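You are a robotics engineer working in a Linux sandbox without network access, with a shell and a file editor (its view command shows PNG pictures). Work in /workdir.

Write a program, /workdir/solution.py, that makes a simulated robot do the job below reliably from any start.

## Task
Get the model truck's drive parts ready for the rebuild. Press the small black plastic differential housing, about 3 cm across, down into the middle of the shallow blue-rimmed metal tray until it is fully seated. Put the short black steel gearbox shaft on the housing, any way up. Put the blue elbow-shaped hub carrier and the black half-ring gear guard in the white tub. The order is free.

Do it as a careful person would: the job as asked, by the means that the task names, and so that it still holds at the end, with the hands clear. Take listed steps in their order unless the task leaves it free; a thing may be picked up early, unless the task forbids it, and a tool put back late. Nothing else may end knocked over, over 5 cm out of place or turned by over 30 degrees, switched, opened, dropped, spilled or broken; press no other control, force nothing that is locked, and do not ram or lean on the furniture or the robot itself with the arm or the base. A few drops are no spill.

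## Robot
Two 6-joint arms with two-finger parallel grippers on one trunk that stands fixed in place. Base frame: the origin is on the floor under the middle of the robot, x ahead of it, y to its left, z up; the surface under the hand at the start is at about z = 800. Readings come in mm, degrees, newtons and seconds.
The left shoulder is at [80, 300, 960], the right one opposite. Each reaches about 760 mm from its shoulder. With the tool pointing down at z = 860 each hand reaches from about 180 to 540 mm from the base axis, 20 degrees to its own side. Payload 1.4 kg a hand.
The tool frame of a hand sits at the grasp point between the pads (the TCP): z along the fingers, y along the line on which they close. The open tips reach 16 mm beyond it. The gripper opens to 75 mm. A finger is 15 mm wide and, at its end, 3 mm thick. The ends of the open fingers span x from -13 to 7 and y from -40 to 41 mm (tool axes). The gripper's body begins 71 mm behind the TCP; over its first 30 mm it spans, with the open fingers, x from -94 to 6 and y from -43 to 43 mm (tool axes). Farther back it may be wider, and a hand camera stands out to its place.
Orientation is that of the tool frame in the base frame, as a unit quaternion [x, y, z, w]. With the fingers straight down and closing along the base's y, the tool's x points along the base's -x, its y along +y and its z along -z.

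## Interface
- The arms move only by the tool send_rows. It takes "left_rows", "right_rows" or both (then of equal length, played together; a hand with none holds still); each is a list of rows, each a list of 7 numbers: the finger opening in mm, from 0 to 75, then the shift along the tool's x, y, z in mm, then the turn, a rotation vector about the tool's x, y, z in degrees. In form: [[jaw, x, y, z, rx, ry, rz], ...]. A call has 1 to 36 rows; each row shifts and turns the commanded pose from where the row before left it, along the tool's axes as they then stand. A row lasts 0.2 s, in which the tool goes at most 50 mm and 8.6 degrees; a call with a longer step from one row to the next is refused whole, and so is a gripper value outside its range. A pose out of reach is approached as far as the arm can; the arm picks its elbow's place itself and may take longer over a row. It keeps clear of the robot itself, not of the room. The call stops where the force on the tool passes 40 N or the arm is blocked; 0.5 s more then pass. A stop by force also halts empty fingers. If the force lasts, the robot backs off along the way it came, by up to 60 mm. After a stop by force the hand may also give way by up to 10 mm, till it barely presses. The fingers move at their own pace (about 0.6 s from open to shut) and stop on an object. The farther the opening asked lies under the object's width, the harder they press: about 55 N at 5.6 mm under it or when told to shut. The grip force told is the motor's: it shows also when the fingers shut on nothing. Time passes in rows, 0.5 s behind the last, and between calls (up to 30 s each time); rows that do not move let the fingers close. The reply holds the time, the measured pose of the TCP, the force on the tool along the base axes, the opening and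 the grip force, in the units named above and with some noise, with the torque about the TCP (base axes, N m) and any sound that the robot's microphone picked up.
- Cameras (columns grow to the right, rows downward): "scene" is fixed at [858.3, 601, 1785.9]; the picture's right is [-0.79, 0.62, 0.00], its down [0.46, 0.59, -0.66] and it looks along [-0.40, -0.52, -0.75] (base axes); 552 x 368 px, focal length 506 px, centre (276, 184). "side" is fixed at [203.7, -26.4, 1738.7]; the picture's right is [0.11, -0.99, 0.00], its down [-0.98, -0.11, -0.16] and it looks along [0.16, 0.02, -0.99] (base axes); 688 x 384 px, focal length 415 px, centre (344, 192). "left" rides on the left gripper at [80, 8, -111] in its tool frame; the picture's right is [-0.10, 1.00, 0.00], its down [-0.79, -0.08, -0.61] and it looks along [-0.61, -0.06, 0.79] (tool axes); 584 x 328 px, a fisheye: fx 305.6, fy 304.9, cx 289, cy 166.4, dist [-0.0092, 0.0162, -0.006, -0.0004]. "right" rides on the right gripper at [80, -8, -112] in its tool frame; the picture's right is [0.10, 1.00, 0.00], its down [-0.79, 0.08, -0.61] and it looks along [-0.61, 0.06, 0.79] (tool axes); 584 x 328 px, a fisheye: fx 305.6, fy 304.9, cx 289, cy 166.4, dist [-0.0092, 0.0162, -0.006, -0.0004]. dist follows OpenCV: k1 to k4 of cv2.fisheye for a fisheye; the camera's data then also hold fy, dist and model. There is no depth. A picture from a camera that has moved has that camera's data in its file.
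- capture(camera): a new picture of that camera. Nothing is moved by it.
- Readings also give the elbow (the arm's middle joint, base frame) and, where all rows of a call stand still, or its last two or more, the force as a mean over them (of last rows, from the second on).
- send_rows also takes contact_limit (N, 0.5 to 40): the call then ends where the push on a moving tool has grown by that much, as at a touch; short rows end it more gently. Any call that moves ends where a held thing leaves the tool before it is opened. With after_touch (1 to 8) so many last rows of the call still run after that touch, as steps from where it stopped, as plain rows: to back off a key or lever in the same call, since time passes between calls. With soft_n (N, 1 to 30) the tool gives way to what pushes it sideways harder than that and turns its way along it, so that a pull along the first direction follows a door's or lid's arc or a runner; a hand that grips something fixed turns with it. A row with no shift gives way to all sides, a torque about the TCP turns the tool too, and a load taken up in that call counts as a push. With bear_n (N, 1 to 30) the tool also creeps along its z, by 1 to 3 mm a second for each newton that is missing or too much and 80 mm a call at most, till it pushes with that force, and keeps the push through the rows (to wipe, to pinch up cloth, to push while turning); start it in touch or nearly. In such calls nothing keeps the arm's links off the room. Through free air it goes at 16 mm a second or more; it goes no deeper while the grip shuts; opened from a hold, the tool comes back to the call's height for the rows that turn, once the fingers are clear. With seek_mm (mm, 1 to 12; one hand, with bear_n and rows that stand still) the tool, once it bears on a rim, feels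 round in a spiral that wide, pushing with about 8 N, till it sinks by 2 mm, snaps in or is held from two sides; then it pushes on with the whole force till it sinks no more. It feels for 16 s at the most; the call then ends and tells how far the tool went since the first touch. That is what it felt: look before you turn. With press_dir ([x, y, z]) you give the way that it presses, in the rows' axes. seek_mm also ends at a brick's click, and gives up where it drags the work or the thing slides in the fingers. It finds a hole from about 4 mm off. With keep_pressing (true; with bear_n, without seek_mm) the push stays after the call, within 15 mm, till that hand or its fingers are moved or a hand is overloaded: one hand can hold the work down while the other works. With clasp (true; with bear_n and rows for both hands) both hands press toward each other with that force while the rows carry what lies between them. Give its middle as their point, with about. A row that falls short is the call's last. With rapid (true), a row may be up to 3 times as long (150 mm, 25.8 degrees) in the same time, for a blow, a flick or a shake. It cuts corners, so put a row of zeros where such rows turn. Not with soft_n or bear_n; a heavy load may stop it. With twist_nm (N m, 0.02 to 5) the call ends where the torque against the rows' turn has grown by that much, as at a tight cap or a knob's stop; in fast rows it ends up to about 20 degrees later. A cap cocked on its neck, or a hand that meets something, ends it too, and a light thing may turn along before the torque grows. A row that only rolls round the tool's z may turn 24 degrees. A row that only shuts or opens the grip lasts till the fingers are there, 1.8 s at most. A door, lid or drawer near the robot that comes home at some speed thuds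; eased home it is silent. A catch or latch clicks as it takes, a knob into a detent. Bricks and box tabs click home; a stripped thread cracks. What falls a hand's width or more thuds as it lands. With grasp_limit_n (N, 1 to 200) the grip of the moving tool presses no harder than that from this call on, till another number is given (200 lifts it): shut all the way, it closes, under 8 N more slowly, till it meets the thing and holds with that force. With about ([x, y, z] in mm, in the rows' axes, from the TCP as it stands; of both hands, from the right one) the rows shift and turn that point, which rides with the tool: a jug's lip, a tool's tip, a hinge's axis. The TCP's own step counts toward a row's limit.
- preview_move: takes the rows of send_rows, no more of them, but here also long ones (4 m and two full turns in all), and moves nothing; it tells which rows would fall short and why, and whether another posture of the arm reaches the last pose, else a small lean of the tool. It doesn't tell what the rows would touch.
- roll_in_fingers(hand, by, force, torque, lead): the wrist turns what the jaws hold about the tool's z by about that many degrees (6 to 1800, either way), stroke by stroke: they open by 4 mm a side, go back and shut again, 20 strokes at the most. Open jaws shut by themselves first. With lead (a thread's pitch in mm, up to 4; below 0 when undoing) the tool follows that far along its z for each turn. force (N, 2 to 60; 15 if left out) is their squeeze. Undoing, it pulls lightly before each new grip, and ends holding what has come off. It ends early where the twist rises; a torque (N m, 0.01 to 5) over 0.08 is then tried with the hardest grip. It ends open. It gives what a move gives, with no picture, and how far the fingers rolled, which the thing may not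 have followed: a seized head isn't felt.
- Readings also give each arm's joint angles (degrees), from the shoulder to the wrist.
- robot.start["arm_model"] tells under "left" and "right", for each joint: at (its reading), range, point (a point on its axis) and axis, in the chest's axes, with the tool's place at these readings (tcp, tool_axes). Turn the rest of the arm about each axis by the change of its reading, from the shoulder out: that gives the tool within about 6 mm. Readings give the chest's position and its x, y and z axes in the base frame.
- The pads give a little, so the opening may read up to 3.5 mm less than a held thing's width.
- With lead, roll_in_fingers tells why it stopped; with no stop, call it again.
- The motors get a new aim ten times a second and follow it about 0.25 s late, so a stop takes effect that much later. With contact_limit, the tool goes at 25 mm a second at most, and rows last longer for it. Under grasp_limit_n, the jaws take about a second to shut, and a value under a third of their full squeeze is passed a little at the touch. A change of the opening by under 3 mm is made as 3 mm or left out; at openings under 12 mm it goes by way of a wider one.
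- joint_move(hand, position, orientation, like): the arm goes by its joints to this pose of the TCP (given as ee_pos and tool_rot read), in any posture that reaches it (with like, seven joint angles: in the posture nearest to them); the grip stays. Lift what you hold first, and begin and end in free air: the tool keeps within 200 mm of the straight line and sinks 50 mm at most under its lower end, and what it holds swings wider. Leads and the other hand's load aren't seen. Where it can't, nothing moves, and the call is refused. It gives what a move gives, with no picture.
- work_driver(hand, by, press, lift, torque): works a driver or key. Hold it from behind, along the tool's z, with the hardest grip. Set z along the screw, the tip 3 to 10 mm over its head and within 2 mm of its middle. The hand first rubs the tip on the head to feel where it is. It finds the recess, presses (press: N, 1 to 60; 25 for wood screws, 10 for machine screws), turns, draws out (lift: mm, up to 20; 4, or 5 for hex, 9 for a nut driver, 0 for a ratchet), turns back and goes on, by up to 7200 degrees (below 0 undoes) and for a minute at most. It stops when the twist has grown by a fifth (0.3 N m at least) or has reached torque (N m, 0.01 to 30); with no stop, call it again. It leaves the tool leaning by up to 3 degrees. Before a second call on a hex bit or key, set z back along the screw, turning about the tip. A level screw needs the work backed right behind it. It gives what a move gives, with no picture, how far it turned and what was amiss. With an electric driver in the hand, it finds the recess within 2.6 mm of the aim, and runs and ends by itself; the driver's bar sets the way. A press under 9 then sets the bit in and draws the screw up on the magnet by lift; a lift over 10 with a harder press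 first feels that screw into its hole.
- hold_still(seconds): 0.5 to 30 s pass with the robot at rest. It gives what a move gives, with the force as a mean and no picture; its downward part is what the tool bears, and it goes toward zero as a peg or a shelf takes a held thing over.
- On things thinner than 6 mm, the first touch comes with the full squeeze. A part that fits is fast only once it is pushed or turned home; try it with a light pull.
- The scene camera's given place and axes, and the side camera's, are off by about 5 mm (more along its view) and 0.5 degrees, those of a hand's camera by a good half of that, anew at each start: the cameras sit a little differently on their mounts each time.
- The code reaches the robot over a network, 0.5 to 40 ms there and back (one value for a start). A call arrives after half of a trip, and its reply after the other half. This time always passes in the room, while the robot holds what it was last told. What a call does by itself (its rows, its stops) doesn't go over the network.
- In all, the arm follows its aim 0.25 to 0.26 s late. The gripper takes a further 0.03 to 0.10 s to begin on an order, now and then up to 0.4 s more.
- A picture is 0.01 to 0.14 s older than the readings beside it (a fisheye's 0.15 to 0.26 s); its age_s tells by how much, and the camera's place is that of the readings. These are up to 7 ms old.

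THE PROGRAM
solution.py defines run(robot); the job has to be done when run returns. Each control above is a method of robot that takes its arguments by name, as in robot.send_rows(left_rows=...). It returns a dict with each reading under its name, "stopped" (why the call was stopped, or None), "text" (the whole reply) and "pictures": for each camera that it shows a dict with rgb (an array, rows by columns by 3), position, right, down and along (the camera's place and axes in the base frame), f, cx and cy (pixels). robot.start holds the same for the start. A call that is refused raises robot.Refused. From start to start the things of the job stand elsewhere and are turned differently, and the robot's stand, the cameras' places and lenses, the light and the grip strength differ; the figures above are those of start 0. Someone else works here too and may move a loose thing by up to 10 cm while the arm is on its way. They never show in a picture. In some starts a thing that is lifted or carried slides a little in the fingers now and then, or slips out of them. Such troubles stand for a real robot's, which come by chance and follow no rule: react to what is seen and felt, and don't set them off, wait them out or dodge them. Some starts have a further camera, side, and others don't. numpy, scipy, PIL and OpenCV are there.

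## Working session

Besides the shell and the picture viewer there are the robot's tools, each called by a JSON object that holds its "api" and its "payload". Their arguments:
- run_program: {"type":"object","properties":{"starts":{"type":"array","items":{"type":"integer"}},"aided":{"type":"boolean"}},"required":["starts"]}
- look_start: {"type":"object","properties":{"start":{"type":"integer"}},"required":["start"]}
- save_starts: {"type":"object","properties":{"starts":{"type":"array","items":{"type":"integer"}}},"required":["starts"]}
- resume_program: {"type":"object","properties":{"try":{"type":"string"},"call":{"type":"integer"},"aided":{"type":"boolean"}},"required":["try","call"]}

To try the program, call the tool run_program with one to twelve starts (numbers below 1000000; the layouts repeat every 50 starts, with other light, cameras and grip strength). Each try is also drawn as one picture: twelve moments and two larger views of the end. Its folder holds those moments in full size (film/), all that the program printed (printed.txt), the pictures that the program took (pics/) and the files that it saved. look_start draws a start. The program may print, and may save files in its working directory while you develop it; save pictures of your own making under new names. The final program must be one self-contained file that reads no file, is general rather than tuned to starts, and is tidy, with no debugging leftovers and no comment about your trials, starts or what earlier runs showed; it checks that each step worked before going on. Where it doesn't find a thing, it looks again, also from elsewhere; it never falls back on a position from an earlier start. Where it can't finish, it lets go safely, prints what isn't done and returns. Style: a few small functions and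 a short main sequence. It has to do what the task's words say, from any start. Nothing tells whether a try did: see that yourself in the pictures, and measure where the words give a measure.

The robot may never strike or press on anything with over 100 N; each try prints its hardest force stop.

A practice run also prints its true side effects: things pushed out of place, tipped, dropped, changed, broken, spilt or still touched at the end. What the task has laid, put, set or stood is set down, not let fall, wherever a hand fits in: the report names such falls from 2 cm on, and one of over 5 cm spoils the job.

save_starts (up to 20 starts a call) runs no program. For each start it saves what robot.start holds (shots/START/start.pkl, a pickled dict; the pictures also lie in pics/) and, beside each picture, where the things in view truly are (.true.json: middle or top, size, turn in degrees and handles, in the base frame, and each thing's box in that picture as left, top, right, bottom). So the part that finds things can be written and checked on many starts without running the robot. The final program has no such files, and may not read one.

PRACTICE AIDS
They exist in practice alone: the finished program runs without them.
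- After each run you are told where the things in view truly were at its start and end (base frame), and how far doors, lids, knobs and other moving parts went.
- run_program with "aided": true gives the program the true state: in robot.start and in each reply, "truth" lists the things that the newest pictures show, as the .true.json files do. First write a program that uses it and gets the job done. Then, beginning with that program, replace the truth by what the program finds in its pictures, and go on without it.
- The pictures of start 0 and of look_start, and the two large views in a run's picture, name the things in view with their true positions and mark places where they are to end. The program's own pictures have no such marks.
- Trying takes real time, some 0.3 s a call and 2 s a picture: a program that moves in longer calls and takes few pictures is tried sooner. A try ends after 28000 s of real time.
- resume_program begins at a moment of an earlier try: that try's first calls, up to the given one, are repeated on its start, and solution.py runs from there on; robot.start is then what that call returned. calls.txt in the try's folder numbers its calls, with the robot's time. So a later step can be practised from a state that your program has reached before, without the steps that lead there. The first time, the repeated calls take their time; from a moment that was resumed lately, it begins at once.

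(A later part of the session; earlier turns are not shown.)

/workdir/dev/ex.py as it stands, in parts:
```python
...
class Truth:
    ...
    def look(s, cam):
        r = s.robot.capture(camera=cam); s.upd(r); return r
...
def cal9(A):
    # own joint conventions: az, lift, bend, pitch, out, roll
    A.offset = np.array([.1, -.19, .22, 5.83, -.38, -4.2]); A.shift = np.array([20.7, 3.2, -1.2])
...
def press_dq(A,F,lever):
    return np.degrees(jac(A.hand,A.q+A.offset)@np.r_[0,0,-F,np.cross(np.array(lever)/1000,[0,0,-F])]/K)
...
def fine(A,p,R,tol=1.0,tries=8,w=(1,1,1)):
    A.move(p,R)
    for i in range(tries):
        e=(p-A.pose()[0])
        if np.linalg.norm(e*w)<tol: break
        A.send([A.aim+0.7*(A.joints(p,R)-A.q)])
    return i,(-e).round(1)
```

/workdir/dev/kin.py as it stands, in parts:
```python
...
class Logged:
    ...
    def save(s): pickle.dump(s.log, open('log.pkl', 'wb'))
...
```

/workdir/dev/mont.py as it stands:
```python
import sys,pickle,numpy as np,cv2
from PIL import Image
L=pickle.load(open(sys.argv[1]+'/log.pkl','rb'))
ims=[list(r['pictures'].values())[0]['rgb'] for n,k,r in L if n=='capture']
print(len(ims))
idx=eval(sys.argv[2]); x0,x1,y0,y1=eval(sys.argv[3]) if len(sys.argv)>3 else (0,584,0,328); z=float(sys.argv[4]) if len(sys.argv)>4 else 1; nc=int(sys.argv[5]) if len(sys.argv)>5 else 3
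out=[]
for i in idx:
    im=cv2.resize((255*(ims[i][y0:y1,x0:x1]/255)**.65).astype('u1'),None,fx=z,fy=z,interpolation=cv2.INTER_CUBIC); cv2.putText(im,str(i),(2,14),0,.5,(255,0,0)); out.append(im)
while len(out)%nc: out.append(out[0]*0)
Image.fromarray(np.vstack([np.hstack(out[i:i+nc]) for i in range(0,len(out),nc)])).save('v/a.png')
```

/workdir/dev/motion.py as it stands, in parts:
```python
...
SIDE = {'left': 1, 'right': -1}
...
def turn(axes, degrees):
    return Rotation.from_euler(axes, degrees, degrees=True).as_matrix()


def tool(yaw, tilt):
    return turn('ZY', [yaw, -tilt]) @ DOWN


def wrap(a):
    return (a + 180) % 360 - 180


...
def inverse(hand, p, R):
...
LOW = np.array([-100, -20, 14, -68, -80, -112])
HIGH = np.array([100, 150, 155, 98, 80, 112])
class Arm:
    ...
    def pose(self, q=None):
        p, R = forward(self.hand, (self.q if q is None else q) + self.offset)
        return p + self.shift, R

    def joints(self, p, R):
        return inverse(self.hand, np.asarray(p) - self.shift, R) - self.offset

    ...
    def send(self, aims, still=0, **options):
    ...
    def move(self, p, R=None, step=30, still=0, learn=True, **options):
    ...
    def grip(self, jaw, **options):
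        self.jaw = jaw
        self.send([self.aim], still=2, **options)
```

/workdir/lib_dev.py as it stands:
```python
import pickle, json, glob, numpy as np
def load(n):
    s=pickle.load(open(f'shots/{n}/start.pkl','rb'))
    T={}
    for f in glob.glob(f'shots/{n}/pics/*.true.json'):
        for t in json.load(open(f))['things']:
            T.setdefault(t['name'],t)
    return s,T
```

```bash
cd /workdir; grep -n "" runs/015_start9/calls.txt | tail -24 | cut -d: -f2 | tr '\n' ';'; cat > solution.py <<'E'
import sys; sys.path.insert(0,'/workdir/dev')
from ex import *
def run(robot):
    robot = Logged(robot); W = Truth(robot)
    try: main(robot, W)
    finally: robot.save()
H='differential housing'; TR='blue parts tray'; S='gearbox shaft'
def u(a): return np.array([np.cos(np.radians(a)),np.sin(np.radians(a)),0])
def rel(W):
    h=W.T[H]; s=W.T[S]; d=turn('z',45-h['yaw'])@(np.array(s['centre'])-h['centre'])
    return np.r_[d,wrap(s['yaw']-58+180-h['yaw']+45),s['tilt'],h['tilt']].round(1)
def main(robot, W):
    A = Arm(robot,'left'); cal9(A); A.jaw=0
    R=A.pose()[1]; A.move(A.pose()[0]+[0,0,4],R)
    for goal in ([2,0],[2,1],[2,2],[2,0],[2,-1],[2,-2],[2,-3],[2,-4]):
        for i in range(10):
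            W.look('left'); e=np.r_[goal,15.5]-rel(W)[:3]
            if np.abs(e[:2]).max()<.8: break
            p=A.pose()[0]+turn('z',W.T[H]['yaw']-45)@e
            A.send([A.aim+0.7*(A.joints(p,R)-A.q)],still=1)
        aim0=A.aim.copy()
        A.send([A.aim+A.joints(A.pose()[0]+[0,0,-4],R)-A.q+press_dq(A,1.5,R@[4,0,15])],still=2); W.look('left'); a=rel(W)
        A.grip(14); A.send([A.aim],still=5); W.look('left'); print(goal,i,'down',a,'open',rel(W))
        if rel(W)[2]<7: break
        A.grip(0); W.look('left'); print('    regrip',rel(W),A.opening); A.send([aim0])
E
```

```text
152 125.5 s send_rows;153 125.5 s capture;154 126.7 s send_rows;155 126.8 s capture;156 126.8 s capture;157 130.3 s send_rows;158 131.1 s send_rows;159 131.8 s send_rows;160 132.6 s send_rows;161 133.3 s send_rows;162 134.1 s send_rows;163 134.8 s send_rows;164 135.6 s send_rows;165 136.3 s send_rows;166 137.1 s send_rows;167 137.8 s send_rows;168 138.6 s send_rows;169 138.6 s capture;170 139.7 s send_rows;171 139.8 s capture;172 141.1 s send_rows;173 141.2 s capture;174 143.5 s send_rows;175 143.6 s capture;
```

{"api": "resume_program", "payload": {"try": "015_start9", "call": 168, "aided": true}}

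```text
start 9: the program ran to its end; ended at 253 s after 188 calls; force stops 0; side effects: tray blue was pushed out of place; picture: runs/016_start9/film.png
truly, at the start (base frame, mm): differential housing middle [409.0, 58.0, 806.0], turned 49.0 degrees; blue parts tray top [624.0, 33.0, 802.0], turned 58.0 degrees; gearbox shaft middle [421.0, -85.0, 805.0], turned -177.0 degrees; blue hub carrier middle [286.0, -82.0, 808.0], turned -21.0 degrees; screw tub middle [521.0, -105.0, 834.0], turned -91.0 degrees; gear guard middle [517.0, 50.0, 810.0], turned -84.0 degrees; 8 mm socket screw middle [565.0, 324.0, 804.0], turned -90.0 degrees; swollen battery pack middle [575.0, -300.0, 815.0], turned -85.0 degrees; front right wheel hub middle [567.0, 409.0, 854.0], turned to 0.0 degrees (shut 0.0, open 360.0); wire offcut middle [580.0, 265.0, 804.0], turned -90.0 degrees; outer pack socket middle [626.0, 308.0, 806.0], turned -16.0 degrees; wire offcut middle [620.0, 246.0, 804.0], turned -90.0 degrees; black battery lead middle [643.0, 386.0, 852.0]; red battery lead middle [649.0, 384.0, 853.0]; slanted shim middle [675.0, 360.0, 804.0], turned -108.0 degrees; wide wedge shim middle [681.0, 343.0, 804.0], turned -90.0 degrees
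truly, at the end (base frame, mm): differential housing middle [457.0, 187.0, 808.0], turned 68.0 degrees; blue parts tray top [457.0, 184.0, 802.0], turned 65.0 degrees; gearbox shaft middle [458.0, 191.0, 820.0], turned -99.0 degrees; blue hub carrier middle [286.0, -82.0, 808.0], turned -21.0 degrees; screw tub middle [521.0, -105.0, 834.0], turned -91.0 degrees; gear guard middle [517.0, 50.0, 810.0], turned -84.0 degrees; swollen battery pack middle [575.0, -300.0, 815.0], turned -85.0 degrees; blue parts tray middle [453.0, 183.0, 806.0], turned 85.0 degrees; nut driver middle [700.0, 30.0, 815.0], turned 86.0 degrees; wire offcut middle [620.0, 246.0, 804.0], turned -90.0 degrees; wire offcut middle [580.0, 265.0, 804.0], turned -90.0 degrees; battery pack middle [765.0, 80.0, 812.0], turned -89.0 degrees; hex key middle [685.0, -160.0, 802.0], turned -80.0 degrees; open tin of tip tinner middle [695.0, -315.0, 805.0], turned -90.0 degrees; steering wheel middle [741.0, -175.0, 952.0], turned to -0.0 degrees (shut -35.0, open 35.0); 8 mm socket screw middle [565.0, 324.0, 804.0], turned -90.0 degrees
truly, parts that move: front right wheel hub turns from 0 (shut) to 360 (open) degrees: 0 at the start, 0 to 0 on the way, 0 at the end; steering wheel turns from -35 (shut) to 35 (open) degrees: -0 at the start, -0 to -0 on the way, -0 at the end; throttle trigger slides from 0 (shut) to 12 (open) mm: -0 at the start, -0 to -0 on the way, -0 at the end
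[2, 0] 3 down [ 0.7  1.9 14.  -1.   1.   0. ] open [-1.9  0.7  9.   1.   1.   0. ]
    regrip [-2.2 -0.1  8.   0.   1.   1. ] 8.8
[2, 1] 4 down [ 2.8 -1.2 12.   0.   2.   0. ] open [ 1.8 -0.8 12.   0.   0.   0. ]
    regrip [ 2.2  0.1 12.   0.   0.   0. ] 8.4
[2, 2] 3 down [ 1.2  2.8 15.   0.   0.   0. ] open [ 1.2  2.8 12.   0.   0.   0. ]
    regrip [ 2.5  3.3 12.   0.   0.   0. ] 0.0
[2, 0] 9 down [ 2.5  3.3 12.   0.   0.   0. ] open [ 2.5  3.3 12.   0.   0.   0. ]
    regrip [ 2.5  3.3 12.   0.   0.   0. ] 0.0
[2, -1] 9 down [ 2.5  3.3 12.   0.   0.   0. ] open [ 2.5  3.3 12.   0.   0.   0. ]
    regrip [ 2.5  3.3 12.   0.   0.   0. ] 0.0
[2, -2] 9 down [ 2.5  3.3 12.   0.   0.   0. ] open [ 2.5  3.3 12.   0.   0.   0. ]
    regrip [ 2.5  3.3 12.   0.   0.   0. ] 0.0
[2, -3] 9 down [ 2.5  3.3 12.   0.   0.   0. ] open [ 2.5  3.3 12.   0.   0.   0. ]
    regrip [ 2.5  3.3 12.   0.   0.   0. ] 0.0
[2, -4] 9 down [ 2.5  3.3 12.   0.   0.   0. ] open [ 2.5  3.3 12.   0.   0.   0. ]
    regrip [ 2.5  3.3 12.   0.   0.   0. ] 0.0
```

```bash
cd /workdir
cat > solution.py <<'E'
import sys; sys.path.insert(0,'/workdir/dev')
from ex import *
def run(robot):
    robot = Logged(robot); W = Truth(robot)
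    try: main(robot, W)
    finally: robot.log=[]; robot.save()
H='differential housing'; TR='blue parts tray'; S='gearbox shaft'
def u(a): return np.array([np.cos(np.radians(a)),np.sin(np.radians(a)),0])
def axis(s): return wrap(s['yaw']-np.degrees(np.arctan2(.848*np.cos(np.radians(s['tilt'])),.53))+180)
def rel(W):
    h=W.T[H]; s=W.T[S]; d=turn('z',45-h['yaw'])@(np.array(s['centre'])-h['centre'])
    return np.r_[d,wrap(axis(s)-h['yaw']+45),s['tilt'],h['tilt']].round(1)
def pick(A,W,N,ax,off,z,tilt=10,jaw=22):
    for k in range(3):
        W.look('side'); s=W.T[N]; yaw=ax(s); c=np.array(s['centre'])+off*u(yaw)
        az=np.degrees(np.arctan2(c[1]-300,c[0]-60)); yaw=az+wrap(2*(yaw-az))/2
        R=tool(yaw,tilt); tip=R@[3,0,15]; A.jaw=jaw
        A.move(np.r_[A.pose()[0][:2],860]); A.move(np.r_[c[:2],c[2]+25]-tip,R); fine(A,np.r_[c[:2],c[2]+10]-tip,R,tries=3); W.look('left'); W.look('side')
        if np.abs(np.array(W.T[N]['centre'])-s['centre']).max()>2: continue
        A.move(np.r_[c[:2],c[2]+z]-tip,R,still=1); A.grip(0,grasp_limit_n=15)
        if A.opening>6:
            A.move(A.pose()[0]+[0,0,35],R,still=1); return True
def main(robot, W):
    A = Arm(robot,'left'); cal9(A)
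    A.move([400,100,900],tool(-30,15))
    pick(A,W,H,lambda s:s['yaw']-45,0,-4,jaw=30)
    R=tool(-20,10); A.move([400,180,860],R); A.move([400,180,815],R,still=2); A.grip(24); A.move([400,180,870],R)
    rng=np.random.default_rng(1)
    for trial in range(36):
        if not pick(A,W,S,axis,6,-3,tilt=20 if trial==0 else 10): print('no pick'); break
        W.look('left'); W.look('side'); h=W.T[H]
        if h['tilt']>5: print('housing over'); break
        goal=[rng.uniform(-6,5),rng.uniform(-4,4)]; dy=wrap(2*rel(W)[3])/2+rng.uniform(-8,8)
        p,R=A.pose(); held=R.T@(W.T[S]['centre']-p); R=turn('z',-dy)@R
        A.move(np.array(h['centre'])+[0,0,40]-R@held,R); A.move(np.array(h['centre'])+[0,0,17]-R@held,R,still=1)
        for i in range(5):
            W.look('left'); e=np.r_[goal,15.5]-rel(W)[:3]
            if np.abs(e[:2]).max()<1.3: break
            A.send([A.aim+0.7*(A.joints(A.pose()[0]+turn('z',W.T[H]['yaw']-45)@e,R)-A.q)],still=1)
        for i in range(3):
            A.send([A.aim+A.joints(A.pose()[0]+[0,0,-max(2,rel(W)[2]-11)],R)-A.q],still=2); W.look('left'); a=rel(W)
            if a[2]<13: break
        A.grip(14); A.move(A.pose()[0]+[0,0,20],R,step=7,still=5); W.look('left'); print('down',a,'open',rel(W), 'OK' if rel(W)[2]>6.5 else 'FELL')
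        if trial==17:
            pick(A,W,H,lambda s:s['yaw']-45,0,-4,jaw=30) if rel(W)[2]<6.5 else None
            break
E
```

```text
(no output)
```

{"api": "run_program", "payload": {"starts": [9], "aided": true}}

```text
start 9: the program ran to its end; ended at 131 s after 182 calls; force stops 0; side effects: input shaft is still touched; picture: runs/017_start9/film.png
truly, at the start (base frame, mm): differential housing middle [409.0, 58.0, 806.0], turned 49.0 degrees; blue parts tray top [624.0, 33.0, 802.0], turned 58.0 degrees; gearbox shaft middle [421.0, -85.0, 805.0], turned -177.0 degrees; blue hub carrier middle [286.0, -82.0, 808.0], turned -21.0 degrees; screw tub middle [521.0, -105.0, 834.0], turned -91.0 degrees; gear guard middle [517.0, 50.0, 810.0], turned -84.0 degrees; 8 mm socket screw middle [565.0, 324.0, 804.0], turned -90.0 degrees; swollen battery pack middle [575.0, -300.0, 815.0], turned -85.0 degrees; front right wheel hub middle [567.0, 409.0, 854.0], turned to 0.0 degrees (shut 0.0, open 360.0); wire offcut middle [580.0, 265.0, 804.0], turned -90.0 degrees; outer pack socket middle [626.0, 308.0, 806.0], turned -16.0 degrees; wire offcut middle [620.0, 246.0, 804.0], turned -90.0 degrees; black battery lead middle [643.0, 386.0, 852.0]; red battery lead middle [649.0, 384.0, 853.0]; slanted shim middle [675.0, 360.0, 804.0], turned -108.0 degrees; wide wedge shim middle [681.0, 343.0, 804.0], turned -90.0 degrees
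truly, at the end (base frame, mm): differential housing middle [410.0, 192.0, 806.0], turned 2.0 degrees; blue parts tray top [624.0, 33.0, 802.0], turned 58.0 degrees; gearbox shaft middle [406.0, 163.0, 841.0], turned 7.0 degrees; blue hub carrier middle [286.0, -82.0, 808.0], turned -21.0 degrees; screw tub middle [522.0, -105.0, 834.0], turned -91.0 degrees; gear guard middle [517.0, 50.0, 810.0], turned -84.0 degrees; swollen battery pack middle [575.0, -300.0, 815.0], turned -85.0 degrees; wire offcut middle [580.0, 265.0, 804.0], turned -90.0 degrees; 8 mm socket screw middle [565.0, 324.0, 804.0], turned -90.0 degrees; wire offcut middle [620.0, 246.0, 804.0], turned -90.0 degrees; blue parts tray middle [620.0, 33.0, 806.0], turned 78.0 degrees; outer pack socket middle [626.0, 308.0, 806.0], turned -16.0 degrees; front right wheel hub middle [567.0, 409.0, 854.0], turned to 0.0 degrees (shut 0.0, open 360.0); open tin of tip tinner middle [695.0, -315.0, 805.0], turned -90.0 degrees; 16 mm socket screw middle [697.0, 261.0, 804.0], turned -90.0 degrees; hex key middle [685.0, -160.0, 802.0], turned -80.0 degrees
truly, parts that move: front right wheel hub turns from 0 (shut) to 360 (open) degrees: 0 at the start, 0 to 0 on the way, 0 at the end; steering wheel turns from -35 (shut) to 35 (open) degrees: -0 at the start, -0 to -0 on the way, -0 at the end; throttle trigger slides from 0 (shut) to 12 (open) mm: -0 at the start, -0 to -0 on the way, -0 at the end
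down [-1.3  3.8 11.   6.   1.   0. ] open [-1.3  3.8 11.   6.   0.   0. ] OK
down [ 5.5 -3.2 12.   2.  46.   1. ] open [ 6.8 -3.8 12.   0.5 45.   0. ] OK
down [19.4  3.2  6.  -7.2 54.   0. ] open [19.4  3.2  6.  -7.2 54.   0. ] FELL
down [-0.9 -0.4 14.   1.1 53.   0. ] open [-2.2  0.1  9.   2.  44.   0. ] OK
down [-2.2  0.2  9.   2.5 45.   1. ] open [ 18.9 -26.1  -1.  175.5  45.   66. ] FELL
housing over
```

```bash
cd /workdir
python - <<'E'
from lib_dev import *
s,T=load(3)
print({k:v for k,v in s['pictures']['left'].items() if k!='rgb'})
print(s['left_ee_pos'],s['left_tool_rot'])
import collections
D=collections.defaultdict(list)
for n in range(40):
    s,T=load(n)
    for k,t in T.items():
        if 'size' in t: D[k].append(list(t.get('centre',t.get('top')))+(list(t['size'])+[0])[:3])
for k,v in D.items():
    v=np.array(v); print(k,len(v),v.min(0),v.max(0))
E
cat dev/sfm1.py | head -60
```

```text
{'position': array([318.3, 307.9, 996.6]), 'right': array([0.1062, 0.9943, 0.0038]), 'down': array([ 0.7824, -0.0859,  0.6168]), 'along': array([ 0.6137, -0.0625, -0.7871]), 'f': 305.6, 'cx': 289.0, 'cy': 166.4, 'fy': 304.9, 'dist': array([-0.0092,  0.0162, -0.006 , -0.0004]), 'model': 'fisheye', 'age_s': 0.179}
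[398.4, 299.1, 885.5] [0.004, 1.0, 0.002, 0.003]
differential housing 40 [265. -59. 806.  27.  29.  13.] [578. 262. 806.  27.  29.  13.]
blue parts tray 40 [483. -88. 802.  44.  28.   0.] [662. 137. 802.  44.  28.   0.]
gearbox shaft 40 [ 249. -216.  805.   20.   30.   10.] [523. 101. 805.  20.  30.  10.]
blue hub carrier 40 [ 219. -188.  808.   39.   33.   17.] [481. 133. 808.  39.  33.  17.]
screw tub 40 [ 479. -200.  834.  114.  114.   67.] [688. -41. 834. 114. 114.  67.]
gear guard 40 [461.  19. 810.  51.  43.  19.] [691. 226. 810.  51.  43.  19.]
8 mm socket screw 23 [515. 274. 804.  11.   6.   5.] [615. 374. 804.  11.   6.   5.]
swollen battery pack 40 [ 525. -350.  815.  139.   47.   30.] [ 675. -250.  815.  139.   47.   30.]
wire offcut 40 [530. 215. 804.  21.   9.   5.] [670. 561. 804.  24.  16.   5.]
outer pack socket 40 [576. 258. 806.  15.   8.  17.] [726. 358. 806.  15.   8.  17.]
slanted shim 27 [625. 360. 804.  16.  24.   4.] [775. 410. 804.  16.  24.   4.]
wide wedge shim 14 [631. 343. 804.  16.  11.   4.] [731. 393. 804.  16.  11.   4.]
open tin of tip tinner 8 [ 645. -265.  805.   37.   37.   11.] [ 745. -265.  805.   37.   37.   11.]
12 mm socket screw 3 [612. 517. 804.  10.  15.   5.] [662. 567. 804.  10.  15.   5.]
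balance plug 6 [558. 388. 847.  14.  12.   5.] [658. 488. 847.  14.  12.   5.]
import sys; sys.path.insert(0,'dev')
import pickle; from cam import *; from kin import *
L=pickle.load(open(sys.argv[1],'rb')); h=sys.argv[2]
m=L[0][2]['arm_model'][h]
V=[]; last=L[0][2]; prev=last
for i,(n,k,r) in enumerate(L):
    if n=='send_rows': prev,last=last,r
    if n=='capture' and k['camera']==h: V.append(dict(c=r['pictures'][h],q=np.array(last[h+'_joint angles']),qprev=np.array(prev[h+'_joint angles']),pose=pose(last,h),f=last[h+'_force']))
mx=np.percentile([v['c']['rgb'].max(2) for v in V],85,axis=0)
free=cv2.erode((mx>95).astype(np.uint8),np.ones((9,9)))
cv2.imwrite('v/free.png',free*255)
sift=cv2.SIFT_create(contrastThreshold=0.02)
x0=np.array([-2,.4,0,.23,2.78,-.21,3.39])
for v in V:
    g=cv2.cvtColor(v['c']['rgb'],cv2.COLOR_RGB2GRAY)
    g=(255*(g/255.)**0.7).astype(np.uint8)
    kp,de=sift.detectAndCompute(g,free)
    v['uv']=np.array([k.pt for k in kp])-0.25; de=np.sqrt(de/de.sum(1,keepdims=True)); v['de']=de
    p0,R0=fk(m,v['q']); p1,R1=fk(m,v['q']+x0); D=R1@R0.T
    v['o']=p1+D@(v['c']['position']-p0); v['d']=rays(v['c'],v['uv'])@D.T
M=[]
for a in range(len(V)):
    for b in range(a):
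        A,B=V[a],V[b]
        S=A['de']@B['de'].T; j=S.argmax(1); s=np.sort(S,1)[:,-2:]; d=np.sqrt(2-2*s.clip(0,1))
        ok=(d[:,1]<0.75*d[:,0])&(S.argmax(0)[j]==np.arange(len(j)))
        ia=np.where(ok)[0]; ib=j[ok]
        n=np.cross(A['d'][ia],B['d'][ib]); nn=np.linalg.norm(n,axis=1)+1e-9; t=B['o']-A['o']
        gap=np.abs(n@t)/nn; ta=np.einsum('ij,ij->i',np.cross(t,B['d'][ib]),n)/nn**2
        P=A['o']+A['d'][ia]*ta[:,None]
        ok=(gap<0.025*ta+2)&(ta>60)&(ta<800)&(P[:,2]>780)
        if ok.sum()>=8: M+=[(a,x,b,y) for x,y in zip(ia[ok],ib[ok])]
par={}
def f(x):
    while par.setdefault(x,x)!=x: x=par[x]
    return x
for a,x,b,y in M: par[f((a,x))]=f((b,y))
T={}
for k in list(par): T.setdefault(f(k),[]).append(k)
T=[t for t in T.values() if len(t)>=4 and len({a for a,_ in t})==len(t)]
print(len(M),len(T),sum(map(len,T)),np.bincount([a for t in T for a,_ in t],minlength=len(V)))
for v in V: v['c']={k:x for k,x in v['c'].items() if k!='rgb'}; del v['de']
pickle.dump((m,V,T),open('v/sfm.pkl','wb'))
```

```bash
cd /workdir; cat > solution.py <<'E'
import sys; sys.path.insert(0,'/workdir/dev')
from ex import *
def run(robot):
    robot = Logged(robot)
    try: main(robot)
    finally: robot.save()
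POSES=[(330,230,980,-30,0),(230,100,970,-50,-5),(300,-20,970,-15,0),(420,-40,950,10,20),(500,40,950,-40,20),(480,160,960,-90,10),(380,130,930,-130,5),(350,50,920,-75,25),(430,80,920,-25,35),(400,100,920,40,10),(450,150,940,0,10),(300,150,920,10,20)]
def main(robot):
    arms={h:Arm(robot,h) for h in SIDE}
    def park(A): A.move([290,390*SIDE[A.hand],950],tool(20*SIDE[A.hand],0),step=45,learn=False)
    park(arms['right'])
    for h,A in arms.items():
        s=SIDE[h]
        for x,y,z,yaw,t in POSES:
            A.move([x,y*s,z],tool(yaw*s,t),step=45,still=2,learn=False); robot.capture(camera=h)
        park(A)
    robot.capture(camera='scene')
E
python - <<'E'
import sys; sys.path.insert(0,'dev')
from solution import *
for x,y,z,yaw,t in POSES+[(290,390,950,20,0)]:
    q=inverse('left',np.array([x,y,z]),tool(yaw,t)); print(q.round(0), np.all((q>LOW)&(q<HIGH)))
E
```

```text
[-17.  79.  79.  90.   0.  13.] True
[-50.  78.  81.  92.   0.   0.] True
[-50.  51.  40. 101.   0. -35.] False
[-45.  38.  21.  95.  16. -53.] True
[-30.  38.  22.  86.  -3.   9.] True
[-20.  48.  37.  97.  -9.  70.] True
[-33.  70.  78.  83.  -5.  97.] True
[-38.  75.  88.  57. -15.  34.] True
[-32.  75.  92.  38.   4.  -5.] True
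[-29.  62.  68.  80.   9. -68.] True
[-20.  56.  55.  82.   3. -20.] True
[-34.  93. 107.  61.  14. -42.] True
[21. 85. 93. 83.  0.  1.] True
```

```bash
cd /workdir; sed -i 's/(300,-20,970,-15,0)/(300,-10,950,-15,5)/' solution.py; sed -i 's/R = turn(.ZYZX., ...) if False else (turn/R = (turn/' dev/motion.py; python -c "
import sys; sys.path.insert(0,'dev')
from solution import *
print(inverse('left',np.array([300,-10,950]),tool(-15,5)))"
```

```text
[-49.8064586   58.40383615  56.48534881  87.80966756   2.85158666 -34.70414655]
```

{"api": "run_program", "payload": {"starts": [0,1,2,3,4,5,6,7], "aided": true}}

```text
start 0: the program ran to its end; ended at 70 s after 52 calls; force stops 0; side effects: none; picture: runs/018_start0/film.png
truly, at the start (base frame, mm): differential housing middle [308.0, 60.0, 806.0], turned -121.0 degrees; blue parts tray top [520.0, 27.0, 802.0], turned -20.0 degrees; gearbox shaft middle [403.0, 73.0, 805.0], turned 139.0 degrees; blue hub carrier middle [429.0, -18.0, 808.0], turned -157.0 degrees; screw tub middle [581.0, -79.0, 834.0], turned 176.0 degrees; gear guard middle [534.0, 135.0, 810.0], turned 102.0 degrees; 8 mm socket screw middle [565.0, 324.0, 804.0], turned -90.0 degrees; swollen battery pack middle [575.0, -300.0, 815.0], turned -85.0 degrees; wire offcut middle [580.0, 265.0, 804.0], turned -90.0 degrees; wire offcut middle [620.0, 246.0, 804.0], turned -90.0 degrees; outer pack socket middle [626.0, 308.0, 806.0], turned -16.0 degrees; black battery lead middle [643.0, 386.0, 852.0]; red battery lead middle [649.0, 384.0, 853.0]; wire offcut middle [562.0, 511.0, 804.0], turned -90.0 degrees; slanted shim middle [675.0, 360.0, 804.0], turned -108.0 degrees; wide wedge shim middle [681.0,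 343.0, 804.0], turned -90.0 degrees
truly, at the end (base frame, mm): differential housing middle [308.0, 60.0, 806.0], turned -121.0 degrees; blue parts tray top [520.0, 27.0, 802.0], turned -20.0 degrees; gearbox shaft middle [403.0, 73.0, 805.0], turned 139.0 degrees; blue hub carrier middle [429.0, -18.0, 808.0], turned -157.0 degrees; screw tub middle [581.0, -79.0, 834.0], turned 176.0 degrees; gear guard middle [534.0, 135.0, 810.0], turned 102.0 degrees; swollen battery pack middle [575.0, -300.0, 815.0], turned -85.0 degrees; wire offcut middle [580.0, 265.0, 804.0], turned -90.0 degrees; black battery lead middle [643.0, 386.0, 852.0]; red battery lead middle [649.0, 384.0, 853.0]; black power lead middle [644.0, 484.0, 873.0]; outer pack socket middle [626.0, 308.0, 806.0], turned -16.0 degrees; red power lead middle [649.0, 477.0, 877.0]; front outer door latch middle [642.0, 497.0, 869.0], turned to 0.0 degrees (shut 0.0, open 90.0); wire offcut middle [620.0, 246.0, 804.0], turned -90.0 degrees; outer battery door middle [616.0, 557.0, 818.0], turned to 90.0 degrees (shut 0.0, open 90.0)
truly, parts that move: front right wheel hub turns from 0 (shut) to 360 (open) degrees: 0 at the start, 0 to 0 on the way, 0 at the end; steering wheel turns from -35 (shut) to 35 (open) degrees: -0 at the start, -0 to -0 on the way, -0 at the end; transmitter power switch slides from 0 (shut) to 8 (open) mm: 0 at the start, 0 to 0 on the way, 0 at the end; front outer door latch turns from 0 (shut) to 90 (open) degrees: 0 at the start, 0 to 0 on the way, 0 at the end; outer battery door turns from 0 (shut) to 90 (open) degrees: 90 at the start, 90 to 90 on the way, 90 at the end; throttle trigger slides from 0 (shut) to 12 (open) mm: -0 at the start, -0 to -0 on the way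, -0 at the end

start 1: the program ran to its end; ended at 71 s after 52 calls; force stops 0; side effects: none; picture: runs/018_start1/film.png
truly, at the start (base frame, mm): differential housing middle [507.0, 160.0, 806.0], turned -72.0 degrees; blue parts tray top [587.0, -18.0, 802.0], turned -153.0 degrees; gearbox shaft middle [394.0, 32.0, 805.0], turned 19.0 degrees; blue hub carrier middle [412.0, -72.0, 808.0], turned -132.0 degrees; screw tub middle [580.0, -150.0, 834.0], turned -90.0 degrees; gear guard middle [619.0, 130.0, 810.0], turned -134.0 degrees; swollen battery pack middle [625.0, -300.0, 815.0], turned -85.0 degrees; front right wheel hub middle [617.0, 409.0, 854.0], turned to 0.0 degrees (shut 0.0, open 360.0); wire offcut middle [630.0, 265.0, 804.0], turned -90.0 degrees; wire offcut middle [670.0, 246.0, 804.0], turned -90.0 degrees; outer pack socket middle [676.0, 308.0, 806.0], turned -16.0 degrees; black battery lead middle [693.0, 386.0, 852.0]; red battery lead middle [699.0, 384.0, 853.0]; slanted shim middle [725.0, 360.0, 804.0], turned -108.0 degrees; wide wedge shim middle [731.0, 343.0, 804.0], turned -90.0 degrees; black power lead middle [694.0, 484.0, 873.0]
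truly, at the end (base frame, mm): differential housing middle [507.0, 160.0, 806.0], turned -72.0 degrees; blue parts tray top [587.0, -18.0, 802.0], turned -153.0 degrees; gearbox shaft middle [394.0, 32.0, 805.0], turned 19.0 degrees; blue hub carrier middle [412.0, -72.0, 808.0], turned -132.0 degrees; screw tub middle [580.0, -150.0, 834.0], turned -90.0 degrees; gear guard middle [619.0, 130.0, 810.0], turned -134.0 degrees; front right wheel hub middle [617.0, 409.0, 854.0], turned to 0.0 degrees (shut 0.0, open 360.0); swollen battery pack middle [625.0, -300.0, 815.0], turned -85.0 degrees; wire offcut middle [630.0, 265.0, 804.0], turned -90.0 degrees; black battery lead middle [693.0, 386.0, 852.0]; black power lead middle [694.0, 484.0, 873.0]; outer pack socket middle [676.0, 308.0, 806.0], turned -16.0 degrees; red battery lead middle [699.0, 384.0, 853.0]; red power lead middle [699.0, 477.0, 877.0]; front outer door latch middle [692.0, 497.0, 869.0], turned to 0.0 degrees (shut 0.0, open 90.0); outer battery door middle [666.0, 557.0, 818.0], turned to 90.0 degrees (shut 0.0, open 90.0)
truly, parts that move: front right wheel hub turns from 0 (shut) to 360 (open) degrees: 0 at the start, 0 to 0 on the way, 0 at the end; steering wheel turns from -35 (shut) to 35 (open) degrees: -0 at the start, -0 to -0 on the way, -0 at the end; front outer door latch turns from 0 (shut) to 90 (open) degrees: 0 at the start, 0 to 0 on the way, 0 at the end; outer battery door turns from 0 (shut) to 90 (open) degrees: 90 at the start, 90 to 90 on the way, 90 at the end; transmitter power switch slides from 0 (shut) to 8 (open) mm: 0 at the start, 0 to 0 on the way, 0 at the end; throttle trigger slides from 0 (shut) to 12 (open) mm: -0 at the start, -0 to -0 on the way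, -0 at the end

start 2: the program ran to its end; ended at 70 s after 52 calls; force stops 0; side effects: none; picture: runs/018_start2/film.png
truly, at the start (base frame, mm): differential housing middle [356.0, 207.0, 806.0], turned 151.0 degrees; blue parts tray top [489.0, 49.0, 802.0], turned 144.0 degrees; gearbox shaft middle [249.0, -86.0, 805.0], turned 48.0 degrees; blue hub carrier middle [219.0, 28.0, 808.0], turned 137.0 degrees; screw tub middle [492.0, -93.0, 834.0], turned 52.0 degrees; gear guard middle [567.0, 177.0, 810.0], turned 97.0 degrees; 8 mm socket screw middle [515.0, 324.0, 804.0], turned -90.0 degrees; swollen battery pack middle [525.0, -300.0, 815.0], turned -85.0 degrees; wire offcut middle [530.0, 265.0, 804.0], turned -90.0 degrees; front right wheel hub middle [517.0, 409.0, 854.0], turned to 0.0 degrees (shut 0.0, open 360.0); outer pack socket middle [576.0, 308.0, 806.0], turned -16.0 degrees; wire offcut middle [570.0, 246.0, 804.0], turned -90.0 degrees; black battery lead middle [593.0, 386.0, 852.0]; red battery lead middle [599.0, 384.0, 853.0]; slanted shim middle [625.0, 360.0, 804.0], turned -108.0 degrees; wide wedge shim middle [631.0, 343.0, 804.0], turned -90.0 degrees
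truly, at the end (base frame, mm): differential housing middle [356.0, 207.0, 806.0], turned 151.0 degrees; blue parts tray top [489.0, 49.0, 802.0], turned 144.0 degrees; gearbox shaft middle [249.0, -86.0, 805.0], turned 48.0 degrees; blue hub carrier middle [219.0, 28.0, 808.0], turned 137.0 degrees; screw tub middle [492.0, -93.0, 834.0], turned 52.0 degrees; gear guard middle [567.0, 177.0, 810.0], turned 97.0 degrees; front right wheel hub middle [517.0, 409.0, 854.0], turned to 0.0 degrees (shut 0.0, open 360.0); swollen battery pack middle [525.0, -300.0, 815.0], turned -85.0 degrees; wire offcut middle [530.0, 265.0, 804.0], turned -90.0 degrees; black battery lead middle [593.0, 386.0, 852.0]; red battery lead middle [599.0, 384.0, 853.0]; black power lead middle [594.0, 484.0, 873.0]; red power lead middle [599.0, 477.0, 877.0]; outer pack socket middle [576.0, 308.0, 806.0], turned -16.0 degrees; red power lead middle [607.0, 506.0, 884.0]; black power lead middle [603.0, 516.0, 876.0]
truly, parts that move: front right wheel hub turns from 0 (shut) to 360 (open) degrees: 0 at the start, 0 to 0 on the way, 0 at the end; steering wheel turns from -35 (shut) to 35 (open) degrees: -0 at the start, -0 to -0 on the way, -0 at the end; transmitter power switch slides from 0 (shut) to 8 (open) mm: 0 at the start, 0 to 0 on the way, 0 at the end; throttle trigger slides from 0 (shut) to 12 (open) mm: -0 at the start, -0 to -0 on the way, -0 at the end

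start 3: the program ran to its end; ended at 72 s after 52 calls; force stops 0; side effects: none; picture: runs/018_start3/film.png
truly, at the start (base frame, mm): differential housing middle [378.0, 99.0, 806.0], turned -85.0 degrees; blue parts tray top [586.0, 137.0, 802.0], turned 67.0 degrees; gearbox shaft middle [340.0, -143.0, 805.0], turned -96.0 degrees; blue hub carrier middle [290.0, 78.0, 808.0], turned -68.0 degrees; screw tub middle [594.0, -110.0, 834.0], turned -180.0 degrees; gear guard middle [608.0, 40.0, 810.0], turned 155.0 degrees; swollen battery pack middle [575.0, -300.0, 815.0], turned -85.0 degrees; wire offcut middle [580.0, 265.0, 804.0], turned -90.0 degrees; front right wheel hub middle [567.0, 409.0, 854.0], turned to 0.0 degrees (shut 0.0, open 360.0); outer pack socket middle [626.0, 308.0, 806.0], turned -16.0 degrees; wire offcut middle [620.0, 246.0, 804.0], turned -90.0 degrees; black battery lead middle [643.0, 386.0, 852.0]; blue parts tray middle [583.0, 136.0, 806.0], turned 87.0 degrees; red battery lead middle [649.0, 384.0, 853.0]; wire offcut middle [562.0, 511.0, 804.0], turned -90.0 degrees; slanted shim middle [675.0, 360.0, 804.0], turned -108.0 degrees
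truly, at the end (base frame, mm): differential housing middle [378.0, 99.0, 806.0], turned -85.0 degrees; blue parts tray top [586.0, 137.0, 802.0], turned 67.0 degrees; gearbox shaft middle [340.0, -143.0, 805.0], turned -96.0 degrees; blue hub carrier middle [290.0, 78.0, 808.0], turned -68.0 degrees; screw tub middle [594.0, -110.0, 834.0], turned -180.0 degrees; gear guard middle [608.0, 40.0, 810.0], turned 155.0 degrees; front right wheel hub middle [567.0, 409.0, 854.0], turned to 0.0 degrees (shut 0.0, open 360.0); swollen battery pack middle [575.0, -300.0, 815.0], turned -85.0 degrees; wire offcut middle [580.0, 265.0, 804.0], turned -90.0 degrees; black battery lead middle [643.0, 386.0, 852.0]; red battery lead middle [649.0, 384.0, 853.0]; black power lead middle [644.0, 484.0, 873.0]; outer pack socket middle [626.0, 308.0, 806.0], turned -16.0 degrees; red power lead middle [649.0, 477.0, 877.0]; wire offcut middle [620.0, 246.0, 804.0], turned -90.0 degrees; outer battery door middle [616.0, 557.0, 818.0], turned to 90.0 degrees (shut 0.0, open 90.0)
truly, parts that move: front right wheel hub turns from 0 (shut) to 360 (open) degrees: 0 at the start, 0 to 0 on the way, 0 at the end; steering wheel turns from -35 (shut) to 35 (open) degrees: -0 at the start, -0 to -0 on the way, -0 at the end; outer battery door turns from 0 (shut) to 90 (open) degrees: 90 at the start, 90 to 90 on the way, 90 at the end; transmitter power switch slides from 0 (shut) to 8 (open) mm: 0 at the start, 0 to 0 on the way, 0 at the end; throttle trigger slides from 0 (shut) to 12 (open) mm: -0 at the start, -0 to -0 on the way, -0 at the end

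start 4: the program ran to its end; ended at 70 s after 52 calls; force stops 0; side effects: none; picture: runs/018_start4/film.png
truly, at the start (base frame, mm): differential housing middle [410.0, -48.0, 806.0], turned -29.0 degrees; blue parts tray top [614.0, 39.0, 802.0], turned -108.0 degrees; gearbox shaft middle [470.0, -63.0, 805.0], turned -160.0 degrees; blue hub carrier middle [352.0, -23.0, 808.0], turned 61.0 degrees; screw tub middle [530.0, -150.0, 834.0], turned -90.0 degrees; gear guard middle [515.0, 123.0, 810.0], turned 93.0 degrees; swollen battery pack middle [575.0, -300.0, 815.0], turned -85.0 degrees; front right wheel hub middle [567.0, 409.0, 854.0], turned to 0.0 degrees (shut 0.0, open 360.0); wire offcut middle [580.0, 265.0, 804.0], turned -90.0 degrees; outer pack socket middle [626.0, 308.0, 806.0], turned -16.0 degrees; wire offcut middle [620.0, 246.0, 804.0], turned -90.0 degrees; black battery lead middle [643.0, 386.0, 852.0]; red battery lead middle [649.0, 384.0, 853.0]; wire offcut middle [562.0, 511.0, 804.0], turned -90.0 degrees; slanted shim middle [675.0, 360.0, 804.0], turned -108.0 degrees; wide wedge shim middle [681.0, 343.0, 804.0], turned -90.0 degrees
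truly, at the end (base frame, mm): differential housing middle [410.0, -48.0, 806.0], turned -29.0 degrees; blue parts tray top [614.0, 39.0, 802.0], turned -108.0 degrees; gearbox shaft middle [470.0, -63.0, 805.0], turned -160.0 degrees; blue hub carrier middle [352.0, -23.0, 808.0], turned 61.0 degrees; screw tub middle [530.0, -150.0, 834.0], turned -90.0 degrees; gear guard middle [515.0, 123.0, 810.0], turned 93.0 degrees; front right wheel hub middle [567.0, 409.0, 854.0], turned to 0.0 degrees (shut 0.0, open 360.0); swollen battery pack middle [575.0, -300.0, 815.0], turned -85.0 degrees; wire offcut middle [580.0, 265.0, 804.0], turned -90.0 degrees; black battery lead middle [643.0, 386.0, 852.0]; red battery lead middle [649.0, 384.0, 853.0]; outer pack socket middle [626.0, 308.0, 806.0], turned -16.0 degrees; black power lead middle [644.0, 484.0, 873.0]; red power lead middle [649.0, 477.0, 877.0]; front outer door latch middle [642.0, 497.0, 869.0], turned to 0.0 degrees (shut 0.0, open 90.0); wire offcut middle [620.0, 246.0, 804.0], turned -90.0 degrees
truly, parts that move: front right wheel hub turns from 0 (shut) to 360 (open) degrees: 0 at the start, 0 to 0 on the way, 0 at the end; steering wheel turns from -35 (shut) to 35 (open) degrees: -0 at the start, -0 to -0 on the way, -0 at the end; front outer door latch turns from 0 (shut) to 90 (open) degrees: 0 at the start, 0 to 0 on the way, 0 at the end; outer battery door turns from 0 (shut) to 90 (open) degrees: 90 at the start, 90 to 90 on the way, 90 at the end; transmitter power switch slides from 0 (shut) to 8 (open) mm: 0 at the start, 0 to 0 on the way, 0 at the end; throttle trigger slides from 0 (shut) to 12 (open) mm: -0 at the start, -0 to -0 on the way, -0 at the end

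start 5: the program ran to its end; ended at 70 s after 52 calls; force stops 0; side effects: none; picture: runs/018_start5/film.png
truly, at the start (base frame, mm): differential housing middle [327.0, 98.0, 806.0], turned -144.0 degrees; blue parts tray top [515.0, 116.0, 802.0], turned -118.0 degrees; gearbox shaft middle [403.0, -125.0, 805.0], turned 116.0 degrees; blue hub carrier middle [356.0, -72.0, 808.0], turned -84.0 degrees; screw tub middle [570.0, -98.0, 834.0], turned 95.0 degrees; gear guard middle [600.0, 102.0, 810.0], turned -97.0 degrees; swollen battery pack middle [575.0, -250.0, 815.0], turned -85.0 degrees; 8 mm socket screw middle [565.0, 374.0, 804.0], turned -90.0 degrees; wire offcut middle [580.0, 315.0, 804.0], turned -90.0 degrees; blue parts tray middle [519.0, 116.0, 806.0], turned -98.0 degrees; wire offcut middle [620.0, 296.0, 804.0], turned -90.0 degrees; outer pack socket middle [626.0, 358.0, 806.0], turned -16.0 degrees; black battery lead middle [643.0, 436.0, 852.0]; red battery lead middle [649.0, 434.0, 853.0]; slanted shim middle [675.0, 410.0, 804.0], turned -108.0 degrees; wide wedge shim middle [681.0, 393.0, 804.0], turned -90.0 degrees
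truly, at the end (base frame, mm): differential housing middle [327.0, 98.0, 806.0], turned -144.0 degrees; blue parts tray top [515.0, 116.0, 802.0], turned -118.0 degrees; gearbox shaft middle [403.0, -125.0, 805.0], turned 116.0 degrees; blue hub carrier middle [356.0, -72.0, 808.0], turned -84.0 degrees; screw tub middle [570.0, -98.0, 834.0], turned 95.0 degrees; gear guard middle [600.0, 102.0, 810.0], turned -97.0 degrees; front right wheel hub middle [567.0, 459.0, 854.0], turned to 0.0 degrees (shut 0.0, open 360.0); swollen battery pack middle [575.0, -250.0, 815.0], turned -85.0 degrees; outer pack socket middle [626.0, 358.0, 806.0], turned -16.0 degrees; blue parts tray middle [519.0, 116.0, 806.0], turned -98.0 degrees; black power lead middle [644.0, 534.0, 873.0]; red power lead middle [649.0, 527.0, 877.0]; red power lead middle [657.0, 556.0, 884.0]; black power lead middle [653.0, 566.0, 876.0]; outer battery door middle [616.0, 607.0, 818.0], turned to 90.0 degrees (shut 0.0, open 90.0); blue motor lead middle [646.0, 597.0, 877.0]
truly, parts that move: front right wheel hub turns from 0 (shut) to 360 (open) degrees: 0 at the start, 0 to 0 on the way, 0 at the end; steering wheel turns from -35 (shut) to 35 (open) degrees: -0 at the start, -0 to -0 on the way, -0 at the end; transmitter power switch slides from 0 (shut) to 8 (open) mm: 0 at the start, 0 to 0 on the way, 0 at the end; throttle trigger slides from 0 (shut) to 12 (open) mm: -0 at the start, -0 to -0 on the way, -0 at the end; outer battery door turns from 0 (shut) to 90 (open) degrees: 90 at the start, 90 to 90 on the way, 90 at the end; front outer door latch turns from 0 (shut) to 90 (open) degrees: 0 at the start, 0 to 0 on the way, 0 at the end

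start 6: the program ran to its end; ended at 71 s after 52 calls; force stops 0; side effects: none; picture: runs/018_start6/film.png
truly, at the start (base frame, mm): differential housing middle [448.0, 55.0, 806.0], turned -152.0 degrees; blue parts tray top [590.0, 63.0, 802.0], turned -157.0 degrees; gearbox shaft middle [372.0, -107.0, 805.0], turned 164.0 degrees; blue hub carrier middle [400.0, -39.0, 808.0], turned 12.0 degrees; screw tub middle [578.0, -78.0, 834.0], turned -98.0 degrees; gear guard middle [600.0, 175.0, 810.0], turned -147.0 degrees; swollen battery pack middle [575.0, -250.0, 815.0], turned -85.0 degrees; wire offcut middle [580.0, 315.0, 804.0], turned -90.0 degrees; wire offcut middle [620.0, 296.0, 804.0], turned -90.0 degrees; front right wheel hub middle [567.0, 459.0, 854.0], turned to 0.0 degrees (shut 0.0, open 360.0); outer pack socket middle [626.0, 358.0, 806.0], turned -16.0 degrees; black battery lead middle [643.0, 436.0, 852.0]; red battery lead middle [649.0, 434.0, 853.0]; slanted shim middle [675.0, 410.0, 804.0], turned -108.0 degrees; wide wedge shim middle [681.0, 393.0, 804.0], turned -90.0 degrees; open tin of tip tinner middle [695.0, -265.0, 805.0], turned -90.0 degrees
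truly, at the end (base frame, mm): differential housing middle [448.0, 55.0, 806.0], turned -152.0 degrees; blue parts tray top [590.0, 63.0, 802.0], turned -157.0 degrees; gearbox shaft middle [372.0, -107.0, 805.0], turned 164.0 degrees; blue hub carrier middle [400.0, -39.0, 808.0], turned 12.0 degrees; screw tub middle [578.0, -78.0, 834.0], turned -98.0 degrees; gear guard middle [600.0, 175.0, 810.0], turned -147.0 degrees; front right wheel hub middle [567.0, 459.0, 854.0], turned to 0.0 degrees (shut 0.0, open 360.0); swollen battery pack middle [575.0, -250.0, 815.0], turned -85.0 degrees; outer pack socket middle [626.0, 358.0, 806.0], turned -16.0 degrees; black battery lead middle [643.0, 436.0, 852.0]; red battery lead middle [649.0, 434.0, 853.0]; black power lead middle [644.0, 534.0, 873.0]; red power lead middle [649.0, 527.0, 877.0]; red power lead middle [657.0, 556.0, 884.0]; outer battery door middle [616.0, 607.0, 818.0], turned to 90.0 degrees (shut 0.0, open 90.0); slanted shim middle [675.0, 410.0, 804.0], turned -108.0 degrees
truly, parts that move: front right wheel hub turns from 0 (shut) to 360 (open) degrees: 0 at the start, 0 to 0 on the way, 0 at the end; steering wheel turns from -35 (shut) to 35 (open) degrees: -0 at the start, -0 to -0 on the way, -0 at the end; transmitter power switch slides from 0 (shut) to 8 (open) mm: 0 at the start, 0 to 0 on the way, 0 at the end; throttle trigger slides from 0 (shut) to 12 (open) mm: -0 at the start, -0 to -0 on the way, -0 at the end; outer battery door turns from 0 (shut) to 90 (open) degrees: 90 at the start, 90 to 90 on the way, 90 at the end

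start 7: the program ran to its end; ended at 70 s after 52 calls; force stops 0; side effects: none; picture: runs/018_start7/film.png
truly, at the start (base frame, mm): differential housing middle [399.0, 143.0, 806.0], turned 97.0 degrees; blue parts tray top [519.0, 3.0, 802.0], turned -60.0 degrees; gearbox shaft middle [417.0, -89.0, 805.0], turned -129.0 degrees; blue hub carrier middle [406.0, -188.0, 808.0], turned -36.0 degrees; screw tub middle [543.0, -185.0, 834.0], turned -47.0 degrees; gear guard middle [615.0, 19.0, 810.0], turned -134.0 degrees; front right wheel hub middle [567.0, 359.0, 854.0], turned to 0.0 degrees (shut 0.0, open 360.0); 8 mm socket screw middle [565.0, 274.0, 804.0], turned -90.0 degrees; swollen battery pack middle [575.0, -350.0, 815.0], turned -85.0 degrees; wire offcut middle [580.0, 215.0, 804.0], turned -90.0 degrees; outer pack socket middle [626.0, 258.0, 806.0], turned -16.0 degrees; black battery lead middle [643.0, 336.0, 852.0]; red battery lead middle [649.0, 334.0, 853.0]; wire offcut middle [620.0, 196.0, 804.0], turned -90.0 degrees; black power lead middle [644.0, 434.0, 873.0]; red power lead middle [649.0, 427.0, 877.0]
truly, at the end (base frame, mm): differential housing middle [399.0, 143.0, 806.0], turned 97.0 degrees; blue parts tray top [519.0, 3.0, 802.0], turned -60.0 degrees; gearbox shaft middle [417.0, -89.0, 805.0], turned -129.0 degrees; blue hub carrier middle [406.0, -188.0, 808.0], turned -36.0 degrees; screw tub middle [543.0, -185.0, 834.0], turned -47.0 degrees; gear guard middle [615.0, 19.0, 810.0], turned -134.0 degrees; front right wheel hub middle [567.0, 359.0, 854.0], turned to 0.0 degrees (shut 0.0, open 360.0); swollen battery pack middle [575.0, -350.0, 815.0], turned -85.0 degrees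; black power lead middle [644.0, 434.0, 873.0]; red power lead middle [649.0, 427.0, 877.0]; outer battery door middle [616.0, 507.0, 818.0], turned to 90.0 degrees (shut 0.0, open 90.0); black battery lead middle [643.0, 336.0, 852.0]; blue motor lead middle [646.0, 497.0, 877.0]; red battery lead middle [649.0, 334.0, 853.0]; black power lead middle [653.0, 466.0, 876.0]; red power lead middle [657.0, 456.0, 884.0]
truly, parts that move: front right wheel hub turns from 0 (shut) to 360 (open) degrees: 0 at the start, 0 to 0 on the way, 0 at the end; steering wheel turns from -35 (shut) to 35 (open) degrees: -0 at the start, -0 to -0 on the way, -0 at the end; outer battery door turns from 0 (shut) to 90 (open) degrees: 90 at the start, 90 to 90 on the way, 90 at the end; front outer door latch turns from 0 (shut) to 90 (open) degrees: 0 at the start, 0 to 0 on the way, 0 at the end; transmitter power switch slides from 0 (shut) to 8 (open) mm: 0 at the start, 0 to 0 on the way, 0 at the end; throttle trigger slides from 0 (shut) to 12 (open) mm: -0 at the start, -0 to -0 on the way, -0 at the end
```

```bash
cd /workdir; cp solution.py dev/survey_exp.py; python dev/mont.py runs/018_start3 "range(12)" "(0,584,0,328)" 0.8 3
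```

```text
25
```

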